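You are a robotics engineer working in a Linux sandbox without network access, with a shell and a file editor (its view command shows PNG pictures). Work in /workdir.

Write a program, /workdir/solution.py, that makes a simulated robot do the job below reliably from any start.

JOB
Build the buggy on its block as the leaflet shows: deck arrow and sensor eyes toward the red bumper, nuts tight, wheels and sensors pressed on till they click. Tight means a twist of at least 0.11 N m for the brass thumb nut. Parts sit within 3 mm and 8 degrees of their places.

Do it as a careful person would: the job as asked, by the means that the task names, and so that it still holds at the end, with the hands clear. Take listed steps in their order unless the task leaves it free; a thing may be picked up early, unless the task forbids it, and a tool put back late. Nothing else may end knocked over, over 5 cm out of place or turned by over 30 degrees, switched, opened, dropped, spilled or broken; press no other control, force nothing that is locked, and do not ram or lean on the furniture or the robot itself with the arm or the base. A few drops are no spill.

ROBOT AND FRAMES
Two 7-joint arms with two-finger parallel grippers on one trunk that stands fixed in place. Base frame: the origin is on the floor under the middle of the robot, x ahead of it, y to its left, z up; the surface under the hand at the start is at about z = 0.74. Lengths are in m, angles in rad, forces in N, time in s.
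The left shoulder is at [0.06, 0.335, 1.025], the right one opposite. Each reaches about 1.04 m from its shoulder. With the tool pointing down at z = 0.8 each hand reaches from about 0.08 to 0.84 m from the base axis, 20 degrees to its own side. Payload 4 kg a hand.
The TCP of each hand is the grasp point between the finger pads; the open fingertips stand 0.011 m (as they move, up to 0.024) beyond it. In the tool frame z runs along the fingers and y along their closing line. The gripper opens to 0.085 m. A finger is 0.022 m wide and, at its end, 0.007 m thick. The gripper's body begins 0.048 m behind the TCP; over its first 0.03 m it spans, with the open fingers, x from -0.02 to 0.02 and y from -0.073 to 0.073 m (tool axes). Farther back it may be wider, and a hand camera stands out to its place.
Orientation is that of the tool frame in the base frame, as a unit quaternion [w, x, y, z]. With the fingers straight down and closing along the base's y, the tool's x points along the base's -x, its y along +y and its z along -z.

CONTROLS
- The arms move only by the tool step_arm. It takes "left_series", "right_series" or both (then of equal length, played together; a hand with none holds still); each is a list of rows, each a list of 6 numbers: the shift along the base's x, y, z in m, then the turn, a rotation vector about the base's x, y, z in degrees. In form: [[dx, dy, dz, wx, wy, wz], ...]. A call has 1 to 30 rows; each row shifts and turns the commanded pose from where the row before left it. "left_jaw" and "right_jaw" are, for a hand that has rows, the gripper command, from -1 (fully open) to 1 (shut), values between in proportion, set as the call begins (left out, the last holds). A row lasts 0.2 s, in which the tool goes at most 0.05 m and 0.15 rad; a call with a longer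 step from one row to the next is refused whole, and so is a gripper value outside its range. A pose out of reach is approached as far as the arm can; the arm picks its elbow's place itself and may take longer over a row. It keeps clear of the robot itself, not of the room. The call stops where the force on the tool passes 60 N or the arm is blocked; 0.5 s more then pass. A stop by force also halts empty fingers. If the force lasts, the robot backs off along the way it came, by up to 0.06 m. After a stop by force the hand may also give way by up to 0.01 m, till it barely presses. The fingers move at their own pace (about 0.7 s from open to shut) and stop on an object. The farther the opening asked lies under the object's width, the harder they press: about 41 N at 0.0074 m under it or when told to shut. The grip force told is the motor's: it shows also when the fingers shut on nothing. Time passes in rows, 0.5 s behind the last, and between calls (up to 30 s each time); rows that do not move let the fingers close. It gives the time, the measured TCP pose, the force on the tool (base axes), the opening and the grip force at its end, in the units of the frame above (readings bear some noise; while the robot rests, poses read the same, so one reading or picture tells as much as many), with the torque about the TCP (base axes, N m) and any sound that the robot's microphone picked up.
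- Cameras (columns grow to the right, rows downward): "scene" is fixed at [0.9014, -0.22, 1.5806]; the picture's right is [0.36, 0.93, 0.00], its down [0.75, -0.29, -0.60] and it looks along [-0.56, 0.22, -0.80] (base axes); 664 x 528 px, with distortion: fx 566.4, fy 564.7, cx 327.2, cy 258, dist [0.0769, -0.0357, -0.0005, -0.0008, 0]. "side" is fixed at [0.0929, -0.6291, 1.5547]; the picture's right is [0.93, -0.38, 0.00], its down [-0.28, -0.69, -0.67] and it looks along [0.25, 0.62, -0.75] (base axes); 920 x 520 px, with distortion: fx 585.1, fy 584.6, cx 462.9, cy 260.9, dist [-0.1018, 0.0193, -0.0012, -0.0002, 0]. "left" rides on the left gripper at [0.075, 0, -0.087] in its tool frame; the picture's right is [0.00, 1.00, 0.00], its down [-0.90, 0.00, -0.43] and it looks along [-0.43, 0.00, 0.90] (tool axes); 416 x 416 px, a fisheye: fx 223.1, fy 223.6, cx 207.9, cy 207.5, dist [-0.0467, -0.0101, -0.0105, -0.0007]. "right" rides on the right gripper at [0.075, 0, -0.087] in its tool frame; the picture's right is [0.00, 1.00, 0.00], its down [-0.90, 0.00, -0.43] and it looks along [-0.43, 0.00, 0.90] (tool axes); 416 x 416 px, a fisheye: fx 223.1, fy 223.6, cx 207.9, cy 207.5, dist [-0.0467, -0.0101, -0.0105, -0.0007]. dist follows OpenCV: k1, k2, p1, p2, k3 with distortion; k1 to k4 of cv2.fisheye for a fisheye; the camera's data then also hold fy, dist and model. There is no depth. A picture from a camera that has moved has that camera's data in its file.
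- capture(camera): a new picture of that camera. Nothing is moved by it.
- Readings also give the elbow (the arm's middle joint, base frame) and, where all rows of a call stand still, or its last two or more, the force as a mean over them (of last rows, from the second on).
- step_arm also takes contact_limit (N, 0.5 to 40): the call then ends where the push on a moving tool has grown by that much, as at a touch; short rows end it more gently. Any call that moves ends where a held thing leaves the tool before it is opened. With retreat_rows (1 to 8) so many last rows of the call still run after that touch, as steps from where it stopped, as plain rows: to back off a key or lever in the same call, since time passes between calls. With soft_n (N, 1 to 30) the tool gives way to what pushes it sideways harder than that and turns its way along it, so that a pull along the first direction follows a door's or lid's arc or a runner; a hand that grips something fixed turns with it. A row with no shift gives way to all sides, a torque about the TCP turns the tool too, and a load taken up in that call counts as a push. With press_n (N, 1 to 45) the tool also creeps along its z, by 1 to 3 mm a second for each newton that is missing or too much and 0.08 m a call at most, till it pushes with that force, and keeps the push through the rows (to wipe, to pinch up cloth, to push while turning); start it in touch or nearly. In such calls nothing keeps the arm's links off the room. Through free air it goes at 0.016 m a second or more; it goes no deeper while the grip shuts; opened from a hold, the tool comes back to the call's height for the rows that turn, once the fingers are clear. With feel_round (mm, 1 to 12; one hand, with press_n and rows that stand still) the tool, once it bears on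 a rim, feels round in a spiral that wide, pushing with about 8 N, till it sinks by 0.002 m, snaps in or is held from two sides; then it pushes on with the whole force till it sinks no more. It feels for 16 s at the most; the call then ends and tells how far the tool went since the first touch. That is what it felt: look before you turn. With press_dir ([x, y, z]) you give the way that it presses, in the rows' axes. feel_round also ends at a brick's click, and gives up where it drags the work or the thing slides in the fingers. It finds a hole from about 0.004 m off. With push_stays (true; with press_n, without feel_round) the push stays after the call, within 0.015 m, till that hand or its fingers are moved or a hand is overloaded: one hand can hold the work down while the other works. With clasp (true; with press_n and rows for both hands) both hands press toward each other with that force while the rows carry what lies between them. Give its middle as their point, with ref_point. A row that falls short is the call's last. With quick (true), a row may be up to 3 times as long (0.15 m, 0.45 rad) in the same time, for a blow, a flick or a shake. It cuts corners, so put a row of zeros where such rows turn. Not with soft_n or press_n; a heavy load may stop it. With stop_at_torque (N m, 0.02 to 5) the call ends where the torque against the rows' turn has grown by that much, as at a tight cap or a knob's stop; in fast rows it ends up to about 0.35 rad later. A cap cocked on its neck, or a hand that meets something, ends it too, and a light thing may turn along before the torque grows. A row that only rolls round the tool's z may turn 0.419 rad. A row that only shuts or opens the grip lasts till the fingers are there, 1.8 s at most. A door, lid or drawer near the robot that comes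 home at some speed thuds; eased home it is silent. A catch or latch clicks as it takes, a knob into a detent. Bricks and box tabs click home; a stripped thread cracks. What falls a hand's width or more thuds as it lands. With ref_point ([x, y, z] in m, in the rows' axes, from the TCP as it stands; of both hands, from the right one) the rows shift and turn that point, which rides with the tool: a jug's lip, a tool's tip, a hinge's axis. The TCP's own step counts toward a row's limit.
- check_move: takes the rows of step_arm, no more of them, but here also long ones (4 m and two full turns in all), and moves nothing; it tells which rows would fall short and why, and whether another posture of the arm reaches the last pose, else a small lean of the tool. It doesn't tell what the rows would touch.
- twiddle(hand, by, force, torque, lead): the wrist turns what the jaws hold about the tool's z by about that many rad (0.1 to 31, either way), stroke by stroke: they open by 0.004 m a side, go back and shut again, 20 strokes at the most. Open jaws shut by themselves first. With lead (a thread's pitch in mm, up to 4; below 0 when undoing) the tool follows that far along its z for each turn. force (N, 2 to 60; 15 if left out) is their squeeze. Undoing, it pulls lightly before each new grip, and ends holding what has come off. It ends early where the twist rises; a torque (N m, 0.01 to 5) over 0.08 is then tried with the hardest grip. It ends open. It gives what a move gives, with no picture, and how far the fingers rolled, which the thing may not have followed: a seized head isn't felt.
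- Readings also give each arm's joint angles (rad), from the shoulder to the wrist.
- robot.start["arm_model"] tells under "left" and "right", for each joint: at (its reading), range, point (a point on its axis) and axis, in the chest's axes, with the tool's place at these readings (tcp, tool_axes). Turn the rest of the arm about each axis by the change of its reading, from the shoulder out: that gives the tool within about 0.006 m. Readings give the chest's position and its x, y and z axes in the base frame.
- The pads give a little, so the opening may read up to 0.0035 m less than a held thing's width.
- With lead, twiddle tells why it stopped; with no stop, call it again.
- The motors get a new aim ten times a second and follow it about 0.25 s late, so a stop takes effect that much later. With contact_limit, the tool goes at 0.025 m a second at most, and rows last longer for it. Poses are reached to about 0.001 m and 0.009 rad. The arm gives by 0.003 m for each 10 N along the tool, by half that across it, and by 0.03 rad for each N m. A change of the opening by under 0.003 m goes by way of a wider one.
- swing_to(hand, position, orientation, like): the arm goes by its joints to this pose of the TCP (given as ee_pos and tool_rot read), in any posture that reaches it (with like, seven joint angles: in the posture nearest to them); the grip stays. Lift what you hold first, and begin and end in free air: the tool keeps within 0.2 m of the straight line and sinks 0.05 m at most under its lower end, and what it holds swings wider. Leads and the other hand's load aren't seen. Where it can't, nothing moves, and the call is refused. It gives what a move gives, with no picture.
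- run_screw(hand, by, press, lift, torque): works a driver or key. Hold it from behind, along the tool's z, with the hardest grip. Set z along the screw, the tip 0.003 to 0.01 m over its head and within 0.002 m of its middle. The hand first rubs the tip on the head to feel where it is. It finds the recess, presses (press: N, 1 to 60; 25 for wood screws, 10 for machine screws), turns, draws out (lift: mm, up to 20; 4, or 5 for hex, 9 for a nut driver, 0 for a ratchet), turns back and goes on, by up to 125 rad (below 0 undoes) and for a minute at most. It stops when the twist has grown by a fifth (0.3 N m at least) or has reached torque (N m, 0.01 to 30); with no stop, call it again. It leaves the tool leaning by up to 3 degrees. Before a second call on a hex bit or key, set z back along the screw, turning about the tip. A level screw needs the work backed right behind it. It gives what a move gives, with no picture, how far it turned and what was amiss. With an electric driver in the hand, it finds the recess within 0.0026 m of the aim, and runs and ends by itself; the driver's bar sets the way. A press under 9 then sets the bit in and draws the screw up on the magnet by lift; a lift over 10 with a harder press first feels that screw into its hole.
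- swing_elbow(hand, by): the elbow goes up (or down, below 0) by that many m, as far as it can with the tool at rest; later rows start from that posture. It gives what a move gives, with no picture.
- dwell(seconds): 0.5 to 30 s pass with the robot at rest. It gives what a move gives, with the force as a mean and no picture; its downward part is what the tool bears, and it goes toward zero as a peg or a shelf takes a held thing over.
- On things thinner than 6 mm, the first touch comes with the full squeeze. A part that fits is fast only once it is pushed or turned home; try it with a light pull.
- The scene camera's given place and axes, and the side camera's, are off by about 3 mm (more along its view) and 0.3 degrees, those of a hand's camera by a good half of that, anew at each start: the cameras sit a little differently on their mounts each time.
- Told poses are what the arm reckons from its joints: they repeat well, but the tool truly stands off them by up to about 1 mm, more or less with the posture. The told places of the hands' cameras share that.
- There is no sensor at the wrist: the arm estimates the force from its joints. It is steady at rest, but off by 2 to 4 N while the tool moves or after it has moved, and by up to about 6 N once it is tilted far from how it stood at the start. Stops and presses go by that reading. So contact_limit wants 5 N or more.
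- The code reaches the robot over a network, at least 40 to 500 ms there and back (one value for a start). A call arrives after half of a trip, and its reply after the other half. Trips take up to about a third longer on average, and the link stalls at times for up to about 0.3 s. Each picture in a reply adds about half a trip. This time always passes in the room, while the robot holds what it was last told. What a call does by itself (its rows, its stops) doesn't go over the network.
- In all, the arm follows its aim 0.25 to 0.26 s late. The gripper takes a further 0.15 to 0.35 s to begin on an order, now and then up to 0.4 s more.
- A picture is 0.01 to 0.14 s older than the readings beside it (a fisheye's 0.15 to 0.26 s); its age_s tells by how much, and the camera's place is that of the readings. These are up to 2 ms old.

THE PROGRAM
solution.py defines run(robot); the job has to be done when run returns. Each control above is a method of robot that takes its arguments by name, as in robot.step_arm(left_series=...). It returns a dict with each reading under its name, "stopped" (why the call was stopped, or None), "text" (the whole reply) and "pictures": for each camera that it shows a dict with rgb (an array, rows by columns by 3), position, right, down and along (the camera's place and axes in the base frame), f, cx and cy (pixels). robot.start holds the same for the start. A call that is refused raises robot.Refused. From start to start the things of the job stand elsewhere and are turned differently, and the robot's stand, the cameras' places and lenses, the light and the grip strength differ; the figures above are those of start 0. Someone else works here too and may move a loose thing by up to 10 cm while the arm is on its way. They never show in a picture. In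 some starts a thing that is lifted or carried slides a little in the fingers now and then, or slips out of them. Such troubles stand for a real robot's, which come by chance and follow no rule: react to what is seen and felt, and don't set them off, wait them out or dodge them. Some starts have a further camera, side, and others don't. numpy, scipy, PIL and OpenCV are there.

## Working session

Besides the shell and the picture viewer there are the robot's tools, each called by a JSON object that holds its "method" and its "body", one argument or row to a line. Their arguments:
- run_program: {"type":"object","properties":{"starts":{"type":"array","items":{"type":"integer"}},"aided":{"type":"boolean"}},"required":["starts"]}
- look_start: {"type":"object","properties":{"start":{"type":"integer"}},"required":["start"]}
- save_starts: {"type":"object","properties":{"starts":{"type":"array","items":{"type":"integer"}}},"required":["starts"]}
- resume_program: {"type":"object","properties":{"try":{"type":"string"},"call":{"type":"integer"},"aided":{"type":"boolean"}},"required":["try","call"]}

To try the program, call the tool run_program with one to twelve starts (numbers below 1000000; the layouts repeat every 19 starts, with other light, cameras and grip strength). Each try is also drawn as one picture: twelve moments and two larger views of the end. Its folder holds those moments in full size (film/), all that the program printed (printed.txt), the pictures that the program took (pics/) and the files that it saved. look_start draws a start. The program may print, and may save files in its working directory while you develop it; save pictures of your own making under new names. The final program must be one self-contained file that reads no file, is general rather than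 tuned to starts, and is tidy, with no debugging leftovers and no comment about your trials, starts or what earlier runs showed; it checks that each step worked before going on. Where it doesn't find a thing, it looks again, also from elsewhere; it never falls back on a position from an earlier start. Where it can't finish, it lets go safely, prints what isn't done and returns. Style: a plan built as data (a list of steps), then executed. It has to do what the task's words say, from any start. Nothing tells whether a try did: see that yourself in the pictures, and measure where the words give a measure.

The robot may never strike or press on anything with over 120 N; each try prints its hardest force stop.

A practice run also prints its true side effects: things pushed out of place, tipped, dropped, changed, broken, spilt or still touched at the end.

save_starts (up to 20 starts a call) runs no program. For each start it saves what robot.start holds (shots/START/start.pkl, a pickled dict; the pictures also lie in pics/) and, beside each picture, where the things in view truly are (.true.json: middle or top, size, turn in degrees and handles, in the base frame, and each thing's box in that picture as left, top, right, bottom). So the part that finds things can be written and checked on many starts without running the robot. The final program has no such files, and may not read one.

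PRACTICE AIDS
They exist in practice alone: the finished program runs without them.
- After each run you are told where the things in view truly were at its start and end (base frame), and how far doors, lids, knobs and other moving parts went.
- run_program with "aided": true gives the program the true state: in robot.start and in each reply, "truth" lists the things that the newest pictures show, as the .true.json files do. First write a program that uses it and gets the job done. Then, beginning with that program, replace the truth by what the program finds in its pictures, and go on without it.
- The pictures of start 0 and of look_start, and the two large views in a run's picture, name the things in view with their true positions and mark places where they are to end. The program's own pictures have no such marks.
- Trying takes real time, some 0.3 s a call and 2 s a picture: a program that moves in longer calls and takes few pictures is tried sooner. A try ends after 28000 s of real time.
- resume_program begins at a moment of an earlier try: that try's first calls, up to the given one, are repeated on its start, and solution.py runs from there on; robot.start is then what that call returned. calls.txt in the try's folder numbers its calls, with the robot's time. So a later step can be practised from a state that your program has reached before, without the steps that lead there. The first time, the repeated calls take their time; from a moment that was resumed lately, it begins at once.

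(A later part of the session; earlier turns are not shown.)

{"method": "run_program", "body": {
  "starts": [25,28,29,30,34,35,36,37],
  "aided": true
}}

```text
start 25: the program ran to its end; ended at 2404 s after 1137 calls; force stops 0; side effects: none; picture: runs/018_start25/film.png
truly, at the start (base frame, m): purple drive battery middle [0.343, 0.345, 0.757], turned 108.0 degrees; yellow gear motor middle [0.411, 0.21, 0.759], turned 90.0 degrees; white deck spacer middle [0.279, -0.042, 0.759], turned -47.0 degrees; yellow gear motor middle [0.478, 0.21, 0.759], turned 90.0 degrees; white deck spacer middle [0.573, -0.052, 0.759], turned -116.0 degrees; yellow gear motor middle [0.411, 0.315, 0.759], turned -90.0 degrees; white deck spacer middle [0.267, -0.201, 0.751], turned -155.0 degrees; yellow gear motor middle [0.478, 0.315, 0.759], turned -90.0 degrees; white deck spacer middle [0.359, 0.235, 0.759], turned -176.0 degrees; orange buggy deck middle [0.44, -0.202, 0.776], turned -90.0 degrees; white-rimmed road wheel middle [0.561, 0.217, 0.778], turned -90.0 degrees; white-rimmed road wheel middle [0.561, 0.312, 0.778], turned -90.0 degrees; white-rimmed road wheel middle [0.562, -0.153, 0.778], turned -90.0 degrees; white-rimmed road wheel middle [0.562, -0.248, 0.778], turned -90.0 degrees; brass thumb nut middle [0.579, 0.075, 0.753], turned 165.0 degrees; brass thumb nut middle [0.413, -0.019, 0.753], turned 8.0 degrees
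truly, at the end (base frame, m): purple drive battery middle [0.486, 0.032, 0.784], turned -90.0 degrees; yellow gear motor middle [0.533, 0.071, 0.786], turned -90.0 degrees; white deck spacer middle [0.45, -0.055, 0.786], turned -19.0 degrees; yellow gear motor middle [0.534, -0.008, 0.786], turned 91.0 degrees; white deck spacer middle [0.522, -0.055, 0.786], turned -40.0 degrees; yellow gear motor middle [0.438, 0.072, 0.786], turned -90.0 degrees; white deck spacer middle [0.45, 0.118, 0.786], turned 113.0 degrees; yellow gear motor middle [0.438, -0.009, 0.786], turned 91.0 degrees; white deck spacer middle [0.522, 0.117, 0.786], turned 81.0 degrees; orange buggy deck middle [0.486, 0.032, 0.812], turned -90.0 degrees; white-rimmed road wheel middle [0.553, 0.093, 0.786], turned 91.0 degrees; white-rimmed road wheel middle [0.418, 0.093, 0.786], turned -90.0 degrees; white-rimmed road wheel middle [0.554, -0.029, 0.786], turned 90.0 degrees; white-rimmed road wheel middle [0.418, -0.03, 0.786], turned -90.0 degrees; brass thumb nut middle [0.522, -0.054, 0.806], turned 144.0 degrees; brass thumb nut middle [0.45, -0.055, 0.806], turned -46.0 degrees
drops [1, 3, 7, 14, 21, 26]
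battery: the battery slipped out of the fingers
front right motor: the motor isn't where it was
front right motor: the motor slipped out of the fingers
rear left motor: the motor isn't where it was
front right spacer: the spacer slipped out of the fingers
front right nut: the nut slipped out of the fingers
front left wheel: the wheel slipped out of the fingers
sonar: the left arm can't get there
sonar: the sonar slipped out of the fingers
calls 1137 t 2404 cpu 329

start 28: the program ran to its end; ended at 2159 s after 1014 calls; force stops 0; side effects: none; picture: runs/018_start28/film.png
truly, at the start (base frame, m): purple drive battery middle [0.334, 0.107, 0.757], turned 70.0 degrees; yellow gear motor middle [0.461, 0.01, 0.759], turned 90.0 degrees; white deck spacer middle [0.39, 0.131, 0.759], turned -137.0 degrees; yellow gear motor middle [0.528, 0.01, 0.759], turned 90.0 degrees; white deck spacer middle [0.412, 0.016, 0.759], turned 46.0 degrees; yellow gear motor middle [0.461, 0.115, 0.759], turned -90.0 degrees; white deck spacer middle [0.379, -0.342, 0.759], turned 11.0 degrees; yellow gear motor middle [0.528, 0.115, 0.759], turned -90.0 degrees; white deck spacer middle [0.348, -0.221, 0.759], turned 21.0 degrees; orange buggy deck middle [0.49, -0.402, 0.776], turned -90.0 degrees; white-rimmed road wheel middle [0.611, 0.017, 0.778], turned -90.0 degrees; white-rimmed road wheel middle [0.611, 0.112, 0.778], turned -90.0 degrees; white-rimmed road wheel middle [0.612, -0.353, 0.778], turned -90.0 degrees; white-rimmed road wheel middle [0.612, -0.448, 0.778], turned -90.0 degrees; brass thumb nut middle [0.702, -0.244, 0.745], turned -70.0 degrees; brass thumb nut middle [0.316, -0.507, 0.745], turned -51.0 degrees
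truly, at the end (base frame, m): purple drive battery middle [0.534, -0.169, 0.784], turned 91.0 degrees; yellow gear motor middle [0.487, -0.21, 0.786], turned 91.0 degrees; white deck spacer middle [0.498, -0.084, 0.786], turned -113.0 degrees; yellow gear motor middle [0.582, -0.209, 0.786], turned 91.0 degrees; white deck spacer middle [0.569, -0.084, 0.786], turned 112.0 degrees; yellow gear motor middle [0.486, -0.13, 0.786], turned -90.0 degrees; white deck spacer middle [0.571, -0.255, 0.786], turned 167.0 degrees; yellow gear motor middle [0.581, -0.129, 0.786], turned -90.0 degrees; white deck spacer middle [0.499, -0.256, 0.786], turned 100.0 degrees; orange buggy deck middle [0.535, -0.17, 0.812], turned -90.0 degrees; white-rimmed road wheel middle [0.621, -0.068, 0.778], turned 20.0 degrees; white-rimmed road wheel middle [0.466, -0.109, 0.786], turned -89.0 degrees; white-rimmed road wheel middle [0.603, -0.23, 0.786], turned 90.0 degrees; white-rimmed road wheel middle [0.467, -0.232, 0.786], turned -90.0 degrees; brass thumb nut middle [0.499, -0.256, 0.806], turned -82.0 degrees; brass thumb nut middle [0.498, -0.084, 0.806], turned -48.0 degrees
drops [2, 6, 12, 22, 23, 27]
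front left motor: the motor slipped out of the fingers
front left spacer: the spacer slipped out of the fingers
front left nut: the nut slipped out of the fingers
rear right nut: the rear right nut doesn't go into its place
front right wheel: the wheel slipped out of the fingers
rear left wheel: the wheel slipped out of the fingers
rear left wheel: no hand can bring a wheel to its place
rear left wheel: no hand can bring a wheel to its place
rear left wheel: no hand can bring a wheel to its place
rear left wheel: no hand can bring a wheel to its place
SKIP rear left wheel
scanner: the scanner slipped out of the fingers
scanner: the scanner slipped out of the fingers
calls 1014 t 2159 cpu 1716

start 29: the program ran to its end; ended at 3034 s after 1351 calls; force stops 0; side effects: none; picture: runs/018_start29/film.png
truly, at the start (base frame, m): purple drive battery middle [0.681, 0.229, 0.755], turned -110.0 degrees; yellow gear motor middle [0.461, 0.06, 0.759], turned 90.0 degrees; white deck spacer middle [0.294, -0.243, 0.751], turned 180.0 degrees; yellow gear motor middle [0.528, 0.06, 0.759], turned 90.0 degrees; white deck spacer middle [0.69, -0.104, 0.751], turned 95.0 degrees; yellow gear motor middle [0.461, 0.165, 0.759], turned -90.0 degrees; white deck spacer middle [0.572, 0.154, 0.759], turned 65.0 degrees; yellow gear motor middle [0.528, 0.165, 0.759], turned -90.0 degrees; white deck spacer middle [0.337, -0.07, 0.759], turned 142.0 degrees; orange buggy deck middle [0.49, -0.352, 0.776], turned -90.0 degrees; white-rimmed road wheel middle [0.611, 0.067, 0.778], turned -90.0 degrees; white-rimmed road wheel middle [0.611, 0.162, 0.778], turned -90.0 degrees; white-rimmed road wheel middle [0.612, -0.303, 0.778], turned -90.0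 degrees; white-rimmed road wheel middle [0.612, -0.398, 0.778], turned -90.0 degrees; brass thumb nut middle [0.472, -0.071, 0.753], turned 158.0 degrees; brass thumb nut middle [0.687, -0.052, 0.745], turned 65.0 degrees
truly, at the end (base frame, m): purple drive battery middle [0.536, -0.12, 0.784], turned 90.0 degrees; yellow gear motor middle [0.489, -0.161, 0.786], turned 90.0 degrees; white deck spacer middle [0.501, -0.207, 0.786], turned -105.0 degrees; yellow gear motor middle [0.584, -0.16, 0.786], turned 91.0 degrees; white deck spacer middle [0.573, -0.206, 0.786], turned -72.0 degrees; yellow gear motor middle [0.488, -0.081, 0.786], turned -89.0 degrees; white deck spacer middle [0.571, -0.034, 0.786], turned -72.0 degrees; yellow gear motor middle [0.583, -0.079, 0.786], turned -90.0 degrees; white deck spacer middle [0.499, -0.034, 0.786], turned 113.0 degrees; orange buggy deck middle [0.536, -0.12, 0.812], turned -89.0 degrees; white-rimmed road wheel middle [0.469, -0.182, 0.786], turned -90.0 degrees; white-rimmed road wheel middle [0.603, -0.058, 0.786], turned 90.0 degrees; white-rimmed road wheel middle [0.445, 0.134, 0.76], turned 131.0 degrees; white-rimmed road wheel middle [0.605, -0.181, 0.786], turned 90.0 degrees; brass thumb nut middle [0.571, -0.034, 0.806], turned 178.0 degrees; brass thumb nut middle [0.499, -0.035, 0.806], turned 10.0 degrees
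drops [4, 8, 16, 21, 24, 26]
rear left motor: the motor slipped out of the fingers
rear right motor: the right arm can't get there
rear left spacer: the spacer slipped out of the fingers
rear left nut: the nut slipped out of the fingers
front left wheel: the wheel slipped out of the fingers
rear right wheel: the wheel isn't where it was
rear right wheel: the wheel slipped out of the fingers
rear right wheel: the rear right wheel doesn't go into its place
rear right wheel: the rear right wheel doesn't go into its place
rear right wheel: the wheel isn't where it was
SKIP rear right wheel
sonar: the sonar slipped out of the fingers
calls 1351 t 3034 cpu 505

start 30: the program ran to its end; ended at 2677 s after 1152 calls; force stops 0; side effects: none; picture: runs/018_start30/film.png
truly, at the start (base frame, m): purple drive battery middle [0.295, 0.298, 0.749], turned -64.0 degrees; yellow gear motor middle [0.361, 0.06, 0.759], turned 90.0 degrees; white deck spacer middle [0.49, 0.215, 0.759], turned -105.0 degrees; yellow gear motor middle [0.428, 0.06, 0.759], turned 90.0 degrees; white deck spacer middle [0.592, -0.023, 0.751], turned -156.0 degrees; yellow gear motor middle [0.361, 0.165, 0.759], turned -90.0 degrees; white deck spacer middle [0.205, 0.097, 0.751], turned -126.0 degrees; yellow gear motor middle [0.428, 0.165, 0.759], turned -90.0 degrees; white deck spacer middle [0.377, 0.004, 0.759], turned 77.0 degrees; orange buggy deck middle [0.39, -0.352, 0.776], turned -90.0 degrees; white-rimmed road wheel middle [0.511, 0.067, 0.778], turned -90.0 degrees; white-rimmed road wheel middle [0.511, 0.162, 0.778], turned -90.0 degrees; white-rimmed road wheel middle [0.512, -0.303, 0.778], turned -90.0 degrees; white-rimmed road wheel middle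 [0.512, -0.398, 0.778], turned -90.0 degrees; brass thumb nut middle [0.234, -0.282, 0.753], turned -5.0 degrees; brass thumb nut middle [0.36, -0.073, 0.753], turned -91.0 degrees
truly, at the end (base frame, m): purple drive battery middle [0.437, -0.119, 0.784], turned -89.0 degrees; yellow gear motor middle [0.389, -0.159, 0.786], turned 90.0 degrees; white deck spacer middle [0.472, -0.033, 0.786], turned -164.0 degrees; yellow gear motor middle [0.485, -0.159, 0.786], turned 90.0 degrees; white deck spacer middle [0.473, -0.205, 0.786], turned -97.0 degrees; yellow gear motor middle [0.389, -0.079, 0.786], turned -90.0 degrees; white deck spacer middle [0.4, -0.033, 0.786], turned 156.0 degrees; yellow gear motor middle [0.484, -0.079, 0.786], turned -89.0 degrees; white deck spacer middle [0.401, -0.205, 0.786], turned 109.0 degrees; orange buggy deck middle [0.437, -0.119, 0.812], turned -90.0 degrees; white-rimmed road wheel middle [0.369, -0.058, 0.786], turned -88.0 degrees; white-rimmed road wheel middle [0.504, -0.057, 0.786], turned 91.0 degrees; white-rimmed road wheel middle [0.505, -0.18, 0.786], turned 89.0 degrees; white-rimmed road wheel middle [0.369, -0.181, 0.786], turned -90.0 degrees; brass thumb nut middle [0.472, -0.033, 0.806], turned 12.0 degrees; brass thumb nut middle [0.401, -0.205, 0.806], turned 125.0 degrees
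drops [5, 9, 11, 18, 23, 27]
rear right motor: the motor slipped out of the fingers
rear right motor: the motor isn't where it was
rear right spacer: the spacer slipped out of the fingers
deck: the deck slipped out of the fingers
rear right nut: the nut slipped out of the fingers
rear left wheel: the wheel slipped out of the fingers
rear right wheel: the left arm can't get there
rear right wheel: the rear right wheel doesn't go into its place
scanner: the scanner slipped out of the fingers
calls 1152 t 2677 cpu 397

start 34: the program ran to its end; ended at 1779 s after 909 calls; force stops 0; side effects: none; picture: runs/018_start34/film.png
truly, at the start (base frame, m): purple drive battery middle [0.298, 0.229, 0.756], turned 59.0 degrees; yellow gear motor middle [0.411, 0.06, 0.759], turned 90.0 degrees; white deck spacer middle [0.35, -0.296, 0.759], turned -28.0 degrees; yellow gear motor middle [0.478, 0.06, 0.759], turned 90.0 degrees; white deck spacer middle [0.392, -0.133, 0.759], turned 79.0 degrees; yellow gear motor middle [0.411, 0.165, 0.759], turned -90.0 degrees; white deck spacer middle [0.452, 0.004, 0.759], turned -162.0 degrees; yellow gear motor middle [0.478, 0.165, 0.759], turned -90.0 degrees; white deck spacer middle [0.255, 0.135, 0.751], turned -43.0 degrees; orange buggy deck middle [0.44, -0.352, 0.776], turned -90.0 degrees; white-rimmed road wheel middle [0.561, 0.067, 0.778], turned -90.0 degrees; white-rimmed road wheel middle [0.561, 0.162, 0.778], turned -90.0 degrees; white-rimmed road wheel middle [0.562, -0.303, 0.778], turned -90.0 degrees; white-rimmed road wheel middle [0.562, -0.398, 0.778], turned -90.0 degrees; brass thumb nut middle [0.289, 0.04, 0.753], turned -87.0 degrees; brass thumb nut middle [0.282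, -0.092, 0.753], turned 170.0 degrees
truly, at the end (base frame, m): purple drive battery middle [0.486, -0.119, 0.784], turned -90.0 degrees; yellow gear motor middle [0.438, -0.159, 0.786], turned 89.0 degrees; white deck spacer middle [0.45, -0.205, 0.786], turned 47.0 degrees; yellow gear motor middle [0.533, -0.158, 0.786], turned 91.0 degrees; white deck spacer middle [0.522, -0.204, 0.786], turned 141.0 degrees; yellow gear motor middle [0.438, -0.079, 0.786], turned -89.0 degrees; white deck spacer middle [0.521, -0.033, 0.786], turned -116.0 degrees; yellow gear motor middle [0.533, -0.078, 0.786], turned -90.0 degrees; white deck spacer middle [0.449, -0.033, 0.786], turned -87.0 degrees; orange buggy deck middle [0.486, -0.119, 0.812], turned -90.0 degrees; white-rimmed road wheel middle [0.553, -0.057, 0.786], turned 91.0 degrees; white-rimmed road wheel middle [0.418, -0.058, 0.786], turned -89.0 degrees; white-rimmed road wheel middle [0.554, -0.18, 0.786], turned 90.0 degrees; white-rimmed road wheel middle [0.418, -0.18, 0.786], turned -91.0 degrees; brass thumb nut middle [0.521, -0.033, 0.806], turned -129.0 degrees; brass thumb nut middle [0.45, -0.205, 0.806], turned 127.0 degrees
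drops []
deck: the deck doesn't go into its place
scanner: the scanner isn't where it was
calls 909 t 1779 cpu 204

start 35: the program ran to its end; ended at 1930 s after 915 calls; force stops 0; side effects: none; picture: runs/018_start35/film.png
truly, at the start (base frame, m): purple drive battery middle [0.316, 0.187, 0.755], turned 136.0 degrees; yellow gear motor middle [0.411, 0.009, 0.759], turned 90.0 degrees; white deck spacer middle [0.281, 0.107, 0.759], turned -113.0 degrees; yellow gear motor middle [0.479, 0.009, 0.759], turned 90.0 degrees; white deck spacer middle [0.584, -0.165, 0.759], turned 11.0 degrees; yellow gear motor middle [0.411, 0.115, 0.759], turned -90.0 degrees; white deck spacer middle [0.277, -0.135, 0.759], turned 58.0 degrees; yellow gear motor middle [0.479, 0.114, 0.759], turned -90.0 degrees; white deck spacer middle [0.405, -0.267, 0.759], turned 17.0 degrees; orange buggy deck middle [0.44, -0.402, 0.776], turned -90.0 degrees; white-rimmed road wheel middle [0.562, 0.016, 0.778], turned -90.0 degrees; white-rimmed road wheel middle [0.562, 0.111, 0.778], turned -90.0 degrees; white-rimmed road wheel middle [0.562, -0.354, 0.778], turned -90.0 degrees; white-rimmed road wheel middle [0.562, -0.449, 0.778], turned -90.0 degrees; brass thumb nut middle [0.335, -0.245, 0.753], turned -90.0 degrees; brass thumb nut middle [0.366, -0.036, 0.753], turned 96.0 degrees
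truly, at the end (base frame, m): purple drive battery middle [0.485, -0.17, 0.784], turned -90.0 degrees; yellow gear motor middle [0.437, -0.209, 0.786], turned 89.0 degrees; white deck spacer middle [0.449, -0.083, 0.786], turned -173.0 degrees; yellow gear motor middle [0.532, -0.21, 0.786], turned 90.0 degrees; white deck spacer middle [0.52, -0.256, 0.786], turned 86.0 degrees; yellow gear motor middle [0.437, -0.129, 0.786], turned -90.0 degrees; white deck spacer middle [0.521, -0.084, 0.786], turned 110.0 degrees; yellow gear motor middle [0.532, -0.129, 0.786], turned -90.0 degrees; white deck spacer middle [0.448, -0.255, 0.786], turned 87.0 degrees; orange buggy deck middle [0.485, -0.169, 0.812], turned -90.0 degrees; white-rimmed road wheel middle [0.553, -0.108, 0.786], turned 90.0 degrees; white-rimmed road wheel middle [0.417, -0.107, 0.786], turned -90.0 degrees; white-rimmed road wheel middle [0.552, -0.231, 0.786], turned 89.0 degrees; white-rimmed road wheel middle [0.417, -0.23, 0.786], turned -91.0 degrees; brass thumb nut middle [0.449, -0.083, 0.806], turned -94.0 degrees; brass thumb nut middle [0.448, -0.255, 0.806], turned 57.0 degrees
drops []
front left wheel: the front left wheel doesn't go into its place
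calls 915 t 1930 cpu 191

start 36: the program ran to its end; ended at 1532 s after 728 calls; force stops 0; side effects: none; picture: runs/018_start36/film.png
truly, at the start (base frame, m): purple drive battery middle [0.517, 0.331, 0.749], turned -105.0 degrees; yellow gear motor middle [0.361, 0.11, 0.759], turned 90.0 degrees; white deck spacer middle [0.542, -0.129, 0.759], turned -156.0 degrees; yellow gear motor middle [0.428, 0.11, 0.759], turned 90.0 degrees; white deck spacer middle [0.365, 0.348, 0.751], turned -22.0 degrees; yellow gear motor middle [0.361, 0.215, 0.759], turned -90.0 degrees; white deck spacer middle [0.537, -0.034, 0.759], turned 95.0 degrees; yellow gear motor middle [0.428, 0.215, 0.759], turned -90.0 degrees; white deck spacer middle [0.264, 0.175, 0.759], turned 109.0 degrees; orange buggy deck middle [0.39, -0.302, 0.776], turned -90.0 degrees; white-rimmed road wheel middle [0.511, 0.117, 0.778], turned -90.0 degrees; white-rimmed road wheel middle [0.511, 0.212, 0.778], turned -90.0 degrees; white-rimmed road wheel middle [0.512, -0.253, 0.778], turned -90.0 degrees; white-rimmed road wheel middle [0.512, -0.348, 0.778], turned -90.0 degrees; brass thumb nut middle [0.505, 0.025, 0.753], turned -158.0 degrees; brass thumb nut middle [0.56, -0.292, 0.753], turned 50.0 degrees
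truly, at the end (base frame, m): purple drive battery middle [0.435, -0.069, 0.784], turned 90.0 degrees; yellow gear motor middle [0.387, -0.109, 0.786], turned 90.0 degrees; white deck spacer middle [0.471, -0.155, 0.786], turned -113.0 degrees; yellow gear motor middle [0.482, -0.109, 0.786], turned 91.0 degrees; white deck spacer middle [0.399, 0.017, 0.786], turned -112.0 degrees; yellow gear motor middle [0.387, -0.028, 0.786], turned -90.0 degrees; white deck spacer middle [0.399, -0.155, 0.786], turned 161.0 degrees; yellow gear motor middle [0.483, -0.029, 0.786], turned -90.0 degrees; white deck spacer middle [0.471, 0.017, 0.786], turned 65.0 degrees; orange buggy deck middle [0.435, -0.069, 0.812], turned -90.0 degrees; white-rimmed road wheel middle [0.502, -0.008, 0.786], turned 90.0 degrees; white-rimmed road wheel middle [0.367, -0.007, 0.786], turned -90.0 degrees; white-rimmed road wheel middle [0.503, -0.13, 0.786], turned 90.0 degrees; white-rimmed road wheel middle [0.367, -0.13, 0.786], turned -90.0 degrees; brass thumb nut middle [0.471, 0.017, 0.806], turned -139.0 degrees; brass thumb nut middle [0.399, -0.155, 0.806], turned 66.0 degrees
drops []
front right wheel: the wheel has slid in the fingers
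calls 728 t 1532 cpu 199

start 37: the program ran to its end; ended at 1795 s after 791 calls; force stops 0; side effects: none; picture: runs/018_start37/film.png
truly, at the start (base frame, m): purple drive battery middle [0.373, 0.297, 0.754], turned -28.0 degrees; yellow gear motor middle [0.411, 0.11, 0.759], turned 90.0 degrees; white deck spacer middle [0.656, 0.154, 0.751], turned 124.0 degrees; yellow gear motor middle [0.478, 0.11, 0.759], turned 90.0 degrees; white deck spacer middle [0.28, 0.264, 0.759], turned -122.0 degrees; yellow gear motor middle [0.411, 0.215, 0.759], turned -90.0 degrees; white deck spacer middle [0.287, -0.337, 0.759], turned -54.0 degrees; yellow gear motor middle [0.478, 0.215, 0.759], turned -90.0 degrees; white deck spacer middle [0.382, -0.062, 0.759], turned 74.0 degrees; orange buggy deck middle [0.44, -0.302, 0.776], turned -90.0 degrees; white-rimmed road wheel middle [0.561, 0.117, 0.778], turned -90.0 degrees; white-rimmed road wheel middle [0.561, 0.212, 0.778], turned -90.0 degrees; white-rimmed road wheel middle [0.562, -0.253, 0.778], turned -90.0 degrees; white-rimmed road wheel middle [0.562, -0.348, 0.778], turned -90.0 degrees; brass thumb nut middle [0.52, -0.205, 0.753], turned -57.0 degrees; brass thumb nut middle [0.591, -0.185, 0.753], turned 159.0 degrees
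truly, at the end (base frame, m): purple drive battery middle [0.486, -0.069, 0.784], turned 91.0 degrees; yellow gear motor middle [0.438, -0.109, 0.786], turned 90.0 degrees; white deck spacer middle [0.522, 0.017, 0.786], turned 79.0 degrees; yellow gear motor middle [0.534, -0.109, 0.786], turned 91.0 degrees; white deck spacer middle [0.45, 0.017, 0.786], turned 161.0 degrees; yellow gear motor middle [0.438, -0.029, 0.786], turned -89.0 degrees; white deck spacer middle [0.45, -0.155, 0.786], turned 32.0 degrees; yellow gear motor middle [0.534, -0.029, 0.786], turned -89.0 degrees; white deck spacer middle [0.522, -0.155, 0.786], turned 117.0 degrees; orange buggy deck middle [0.486, -0.069, 0.812], turned -90.0 degrees; white-rimmed road wheel middle [0.553, -0.007, 0.786], turned 91.0 degrees; white-rimmed road wheel middle [0.418, -0.008, 0.786], turned -89.0 degrees; white-rimmed road wheel middle [0.554, -0.13, 0.786], turned 90.0 degrees; white-rimmed road wheel middle [0.418, -0.131, 0.786], turned -90.0 degrees; brass thumb nut middle [0.522, -0.155, 0.806], turned 4.0 degrees; brass thumb nut middle [0.45, -0.155, 0.806], turned -177.0 degrees
drops []
battery: the battery slipped out of the fingers
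front right motor: the motor isn't where it was
setting the buggy straight for its sensors: the buggy still stands askew
setting the buggy straight for its sensors: the buggy still stands askew
calls 791 t 1795 cpu 204
```

```bash
cd /workdir; for s in 25 28 29 30 34 35 36 37; do echo "== $s: $(grep -E '^DONE (last|finding)' runs/018_start$s/detail.txt | cut -c1-60 | tr '\n' ' ')"; done
```

```text
== 25: DONE finding the kit t270 wall617  DONE last check t2390 wall5287  
== 28: DONE finding the kit t320 wall587  DONE last check t2146 wall5947  
== 29: DONE finding the kit t380 wall751  DONE last check t3018 wall6839  
== 30: DONE finding the kit t257 wall543  DONE last check t2661 wall6060  
== 34: DONE finding the kit t297 wall676  DONE last check t1764 wall4688  
== 35: DONE finding the kit t332 wall701  DONE last check t1913 wall4936  
== 36: DONE finding the kit t204 wall408  DONE last check t1517 wall3755  
== 37: DONE finding the kit t277 wall643  DONE last check t1782 wall4462  
```

View /workdir/runs/018_start36/film.png

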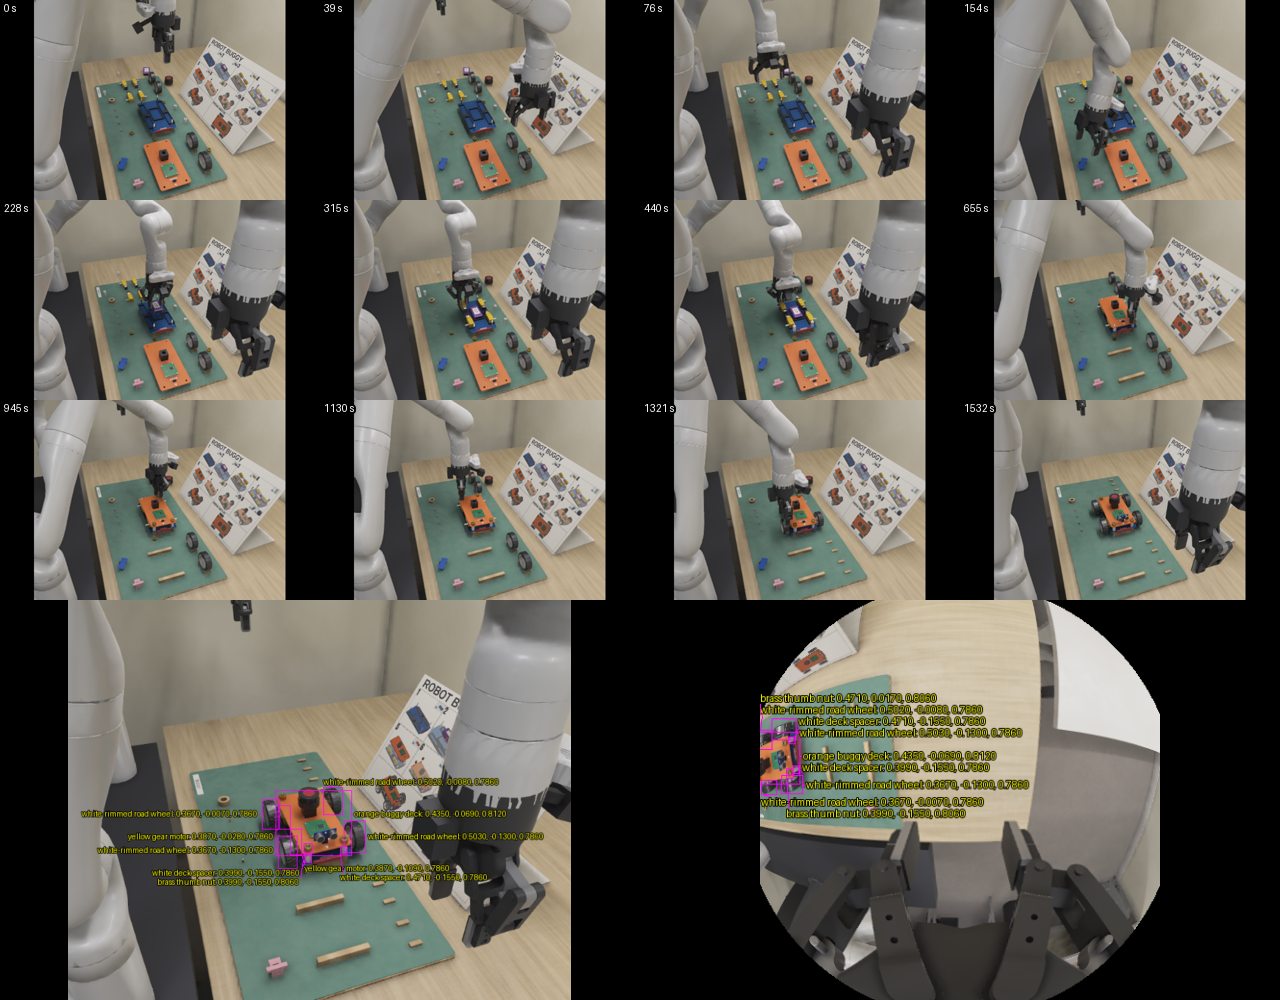

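```bash
cd /workdir && f() { awk "/$2/{p=1} p{print} /$3/{if(p&&c++>=${4:-0})exit}" runs/018_start$1/detail.txt | sed -E 's/STOP stopped in row ([0-9]+) \([a-z]+ hand\): the force on the tool changed.*/TOUCH\1/; s/step_ //' | cut -c1-170; }; f 34 'STEP 11 ' 'DONE deck' | grep -v -E 'look |STATE' | awk 'NR<32 || /!!|DONE|buggy|inserted|sag|hover|plan/' ; echo; f 34 'STEP 27 ' 'DONE scanner' | grep -E '\?|!!|plan|DONE'
```

```text
STEP 11 deck
 plan deck (439.5 -351.4 766.3) yaw -90.0 tilt 0.0 0.1s right cost 0.5 grip 0.0 m5 pick [ 439.5 -333.4  794.7] y-180 l[ 0. -0.] place [ 484.8 -102.5  830.8] y-180 l[0. 0.
  #354 t579 l n16  -> [ 420.3  419.2 1059.9] w85.1 F[-1.1  1.3  0. ]  
  #358 t587 r n28 jaw=-1.0 -> [ 462.2 -100.8  859.8] w85.1 F[ 0.1 -0.6  0.5]  
  #361 t594 r n30 jaw=-1.0 -> [ 476.4 -144.6  860.2] w85.1 F[-3.1  0.9  0.9]  
  #362 t596 r n8 jaw=-1.0 -> [ 479.4 -152.8  860.4] w85.1 F[-1.3  2.   0.2]  
    ? track 0.43 3081
 buggy True [0.2 0.8 0. ] mm [ 0.   0.  -0.1] deg (485.0 -119.7 775.5) yaw -90.1 tilt 0.0 0.5s
  #365 t602 r n19 jaw=0.15 -> [ 438.2 -333.8  840.2] w35.6 F[-1.6  1.  -0.9]  
    ? hover deck (440.0 -351.5 766.2) yaw -90.0 tilt 0.0 0.76
  #367 t603 r n2  -> [ 439.7 -334.4  823.8] w35.6 F[-2.4  0.4  1.2]  
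  #368 t605 r n8 limit=8 -> [ 439.8 -333.8  795.3] w35.6 F[-1.5  1.7  2.1]  
  #369 t607 r n1 jaw=1.0 -> [ 439.8 -333.8  795.3] w26.0 F[-0.2  2.2  2.4]  
  #370 t608 r n2  -> [ 440.  -333.9  815.5] w26.0 F[ 0.5  1.5 -0.4]  
  #372 t611 r n11  -> [ 484.6 -102.5  865.5] w26.0 F[-2.1  1.9  0. ]  
    ? sag 5.88
    ? track 0.35 290
 buggy True [0.2 0.  0. ] mm [0.  0.  0.1] deg (485.2 -119.7 775.5) yaw -89.9 tilt 0.0 0.2s
  #374 t612 r n3  -> [ 485.2 -102.   852.6] w26.0 F[-1.6  0.6  0.6]  
  #375 t613 r n1  -> [ 485.2 -101.7  849. ] w26.0 F[-0.6  0.6 -1.8]  
  #376 t614 r n7 limit=6 -> [ 485.9 -101.4  847.8] w26.0 F[-0.9  1.6 -0.7] TOUCH3
  #377 t615 r n1  -> [ 485.5 -102.   851.2] w26.0 F[-1.8  1.  -0.5]  
  #378 t616 r n3  -> [ 484.5 -102.2  865.7] w26.0 F[-1.3  0.3  0.5]  
    ? sag 0.00
    ? track 0.36 291
 buggy True [-0.2 -0.2  0. ] mm [0. 0. 0.] deg (485.0 -119.8 775.5) yaw -89.9 tilt 0.0 0.2s
  #380 t618 r n3  -> [ 484.3 -102.   852.6] w26.0 F[-1.   1.  -0.6]  
  #381 t619 r n1  -> [ 484.4 -102.2  848.6] w26.0 F[-1.7  1.2 -0.5]  
  #382 t620 r n7 limit=6 -> [ 485.4 -101.7  848.1] w26.0 F[-1.   0.6  1.3] TOUCH3
  #383 t621 r n1  -> [ 484.4 -102.   850.9] w26.0 F[-1.2  1.7 -0.8]  
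  #384 t622 r n1  -> [ 485.4 -102.2  848.6] w26.0 F[ 0.   0.6 -0.6]  
!! deck: the deck doesn't go into its place
 buggy True [-0.1  0.   0. ] mm [ 0.  0. -0.] deg (484.9 -119.8 775.5) yaw -89.9 tilt 0.0 0.2s
 plan deck (443.3 -351.2 766.1) yaw -90.5 tilt 0.0 0.0s right cost 0.0 grip 0.0 m5 pick [ 443.5 -333.2  794.4] y179 l[-0.  0.] place [ 484.9 -101.8  830.8] y-180 l[0. 0.]
 buggy True [ 0.4 -0.1  0. ] mm [ 0.   0.  -0.2] deg (485.3 -119.9 775.5) yaw -90.1 tilt 0.0 0.4s
    ? hover deck (443.0 -350.9 766.0) yaw -90.5 tilt 0.0 0.75
    ? sag 0.00
 buggy True [-0.  0.  0.] mm [0.  0.  0.2] deg (485.3 -119.8 775.5) yaw -89.9 tilt 0.0 0.2s
 inserted [ 0.   0.3 -0.4] mm [-0.1  0.   0. ] deg
 buggy True [-0.1  0.4  0. ] mm [0.  0.  0.1] deg (485.2 -119.5 775.5) yaw -89.9 tilt 0.0 0.2s
DONE deck t730 wall1677 TRUE e buggy deck [ 485. -120.  812.] off [-0.2 -0.5  9.5] yaw -90.0 tilt 0

 plan scanner (420.7 256.2 751.0) yaw -156.9 tilt 31.3 0.2s left cost 2.2 grip 0.0 m5 pick [415.6 254.  774.1] y-157 l[ 1. -1.] place [ 480.  -102.6  851. ] y30 l[ 15. -2
    ? hover scanner (417.7 253.3 751.0) yaw -156.9 tilt 31.3 0.00
!! scanner: the scanner isn't where it was
    ? track 0.44 1221
    ? scanner (385.5 242.0 750.3) yaw -131.3 tilt 31.2 0.50
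    ? close scanner (386.3 241.5 750.7) yaw -90.9 tilt 32.0 0.60
 plan scanner (386.3 241.5 750.7) yaw -148.2 tilt 32.0 0.3s left cost 2.4 grip 0.0 m5 pick [381.3 238.4 773.6] y-148 l[ 1. -2.] place [ 479.4 -104.5  851. ] y30 l[ 15. -2
    ? hover scanner (385.7 241.8 750.7) yaw -148.2 tilt 32.0 0.60
    ? sag 0.00
    ? track 0.42 1419
    ? track 0.33 1341
    ? in place? scanner [ 1.9  0.4 -2.7] mm [-0.3  0.9 -0. ] deg 0.57
    ? track 0.40 3998
    ? in place? scanner [ 0.4  0.2 -1.7] mm [ 0.3  0.1 -0. ] deg 0.45
DONE scanner t1750 wall4660 
```

```bash
cd /workdir && cat > seg.sh <<'EOF'
#!/bin/bash
# seg.sh RUN START from to [skip]
awk "/$3/{p=1} p{print} /$4/{if(p&&c++>=${5:-0})exit}" runs/$(printf %03d $1)_start$2/detail.txt | sed -E 's/STOP stopped in row ([0-9]+) \([a-z]+ hand\): the force on the tool changed[^|]*/TOUCH\1 /; s/step_ //' | cut -c1-${W:-170}
EOF
chmod +x seg.sh; ./seg.sh 18 37 'STEP 25 ' 'DONE setting' | grep -v STATE; ./seg.sh 18 35 'STEP 21 ' 'DONE front left wheel' | grep -E 'TOUCH|\?|!!|plan|DONE|buggy|inserted|press'
```

```text
STEP 25 setting the buggy straight for its sensors
  #672 t1586 l n15 jaw=0.11 -> [488.8 -51.1 875.2] w38.0 F[1.3 1.2 0.2]  
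  #673 look 125 centre<build<main [488.8 -51.1 875.2] y91 l[0. 0.]
    ? track 0.42 1006
 buggy True [-0.2  0.1  0. ] mm [ 0.   0.  -0.1] deg (489.0 -68.3 775.4) yaw -89.4 tilt 0.0 0.2s
  #674 t1588 l n1  -> [489.  -50.9 861.2] w38.0 F[2.1 0.3 0.3]  
  #675 t1590 l n8 limit=8 -> [488.9 -50.5 830.4] w38.0 F[ 0.3  0.7 -0.1]  
  #676 t1591 l n1 jaw=1.0 -> [488.8 -50.5 830.6] w26.0 F[0.  0.6 0. ]  
  #677 t1593 l n6 limit=15 -> [487.9 -51.1 830.4] w26.0 F[ 4.3  1.3 -0.7]  
  #678 t1596 l n1 jaw=0.22 -> [487.9 -51.1 830.4] w33.6 F[-0.2  0.4 -1. ]  
  #679 t1598 l n6  -> [485.2 -52.  875.4] w33.6 F[ 0.2  0.7 -0.6]  
  #680 look 126 centre<build<main [485.2 -52.  875.4] y90 l[ 0. -0.]
    ? track 0.40 991
 buggy True [2.8 1.3 0. ] mm [-0.   0.   0.5] deg (488.0 -68.3 775.4) yaw -89.5 tilt 0.0 0.2s
!! setting the buggy straight for its sensors: the buggy still stands askew
  #682 t1602 l n11 jaw=-1.0 -> [488.2 -68.8 895.2] w85.1 F[ 1.3 -0.1 -0.5]  
  #683 look 127 looks<look_at<recover [488.2 -68.8 895.2] y140 l[-0.  0.]
    ? track 0.36 1168
 buggy True [ 0.4 -0.3  0. ] mm [0. 0. 0.] deg (488.4 -68.7 775.4) yaw -89.5 tilt 0.0 0.2s
STEP 25 setting the buggy straight for its sensors
  #685 t1606 l n11 jaw=0.11 -> [488.1 -51.5 875.4] w38.0 F[-0.2  0.4  0.4]  
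  #686 look 128 centre<build<main [488.1 -51.5 875.4] y90 l[ 0. -0.]
    ? track 0.40 984
 buggy True [-0.2  0.2  0. ] mm [0. 0. 0.] deg (488.2 -68.5 775.4) yaw -89.5 tilt 0.0 0.3s
  #687 t1607 l n1  -> [487.9 -50.5 860.5] w38.0 F[ 1.   0.3 -0.1]  
  #688 t1610 l n8 limit=8 -> [488.2 -50.3 830.6] w38.0 F[ 0.2 -0.1  0.5]  
  #689 t1611 l n1 jaw=1.0 -> [487.8 -50.4 830.7] w26.0 F[-1.5  0.   1.6]  
  #690 t1613 l n6 limit=15 -> [487.4 -50.7 830.9] w26.0 F[3.4 0.  0.6]  
  #691 t1614 l n1 jaw=0.22 -> [484.7 -51.9 830.8] w33.6 F[ 0.1  0.  -0.1]  
  #692 t1616 l n6  -> [485. -52. 876.] w33.6 F[ 0.7  0.5 -1.1]  
  #693 look 129 centre<build<main [485. -52. 876.] y90 l[ 0. -0.]
    ? track 0.40 994
 buggy True [2.1 0.9 0. ] mm [-0.   0.   0.2] deg (487.4 -68.7 775.4) yaw -89.8 tilt 0.0 0.2s
!! setting the buggy straight for its sensors: the buggy still stands askew
  #695 t1620 l n11 jaw=-1.0 -> [487.8 -69.1 895.3] w85.1 F[-0.7  1.  -0.3]  
  #696 look 130 looks<look_at<recover [487.8 -69.1 895.3] y140 l[-0.  0.]
    ? track 0.37 1119
 buggy True [ 0.2 -0.   0. ] mm [ 0.  0. -0.] deg (487.6 -68.8 775.4) yaw -89.8 tilt 0.0 0.2s
STEP 25 setting the buggy straight for its sensors
  #698 t1625 l n11 jaw=0.11 -> [487.3 -50.6 875.4] w38.4 F[-0.4 -0.3 -0.1]  
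  #699 look 131 centre<build<main [487.3 -50.6 875.4] y90 l[ 0. -0.]
    ? track 0.40 989
 buggy True [-0.1  0.1  0. ] mm [0. 0. 0.] deg (487.4 -68.7 775.4) yaw -89.8 tilt 0.0 0.2s
  #700 t1626 l n1  -> [486.9 -50.4 860.7] w38.4 F[ 0.5  1.1 -0.1]  
  #701 t1629 l n8 limit=8 -> [487.2 -50.2 831.2] w38.4 F[ 0.6  0.6 -0.4]  
  #702 t1630 l n1 jaw=1.0 -> [487.4 -50.2 831.5] w26.0 F[ 1.1  0.7 -0.1]  
  #703 t1632 l n5 limit=15 -> [486.7 -50.3 831.5] w26.0 F[2.5 2.8 0.3]  
  #704 t1633 l n1 jaw=0.22 -> [485.2 -51.6 831.4] w33.6 F[-0.3  0.7  0.2]  
  #705 t1635 l n6  -> [484.9 -51.2 876.3] w33.6 F[0.9 1.2 0. ]  
  #706 look 132 centre<build<main [484.9 -51.2 876.3] y90 l[-0. -0.]
    ? track 0.39 989
 buggy True [1.  0.6 0. ] mm [-0.   0.   0.2] deg (486.2 -69.0 775.4) yaw -89.9 tilt 0.0 0.2s
DONE setting the buggy straight for its sensors t1635 wall4233 
 plan wheel (561.0 17.1 778.1) yaw 0.5 tilt 90.0 0.1s right cost 0.0 grip 0.0 m5 pick [561.   17.1 784.7] y-179 l[ 0. -0.] place [ 553.3 -231.8  792.9] y180 l[ 0. -0.]
    ? hover wheel (561.0 16.5 778.1) yaw 0.5 tilt 90.0 0.65
  #642 t1410 l n5 limit=6 -> [ 485.2 -111.6  823.3] w0.0 F[-0.8  1.5  2.8] TOUCH5 
  #643 t1413 l n10 press_n=35 press_dir=[0, 0, -1] push_stays=True -> [ 485.8 -112.2  821.6] w0.0 F[-7.5  9.6 34.3]  
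    ? sag 0.00
    ? track 0.36 168
 buggy True [ 0.7 -0.5  0. ] mm [0.  0.  0.5] deg (485.8 -170.7 775.3) yaw -89.7 tilt 0.0 0.2s
    ? sag 0.00
    ? track 0.36 135
 buggy True [-1.1 -2.   0. ] mm [ 0.   0.  -1.2] deg (484.6 -172.7 775.3) yaw -90.9 tilt 0.0 0.2s
!! front left wheel: the front left wheel doesn't go into its place
  #695 t1505 r n12 limit=5 -> [562.7  16.2 791.3] w59.9 F[ 2.3  1.3 -1.4] TOUCH9 
    ? track 0.33 933
 buggy True [ 2.5 -2.6  0. ] mm [ 0.   0.  -2.6] deg (487.1 -175.3 775.3) yaw -93.4 tilt 0.0 0.2s
    ? track 0.41 523
 buggy True [-0.9 -0.3  0. ] mm [0.  0.  0.2] deg (486.2 -175.7 775.3) yaw -93.3 tilt 0.0 0.2s
    ? track 0.40 472
 buggy True [-0.9  0.5  0. ] mm [-0.   0.  -0.5] deg (484.3 -169.2 775.3) yaw -90.6 tilt 0.0 0.2s
DONE front left wheel t1529 wall3801 TRUE d road wheel [ 562. -354.  778.] off [   9.9 -122.6   -8.3] yaw -90.0 tilt 90
```

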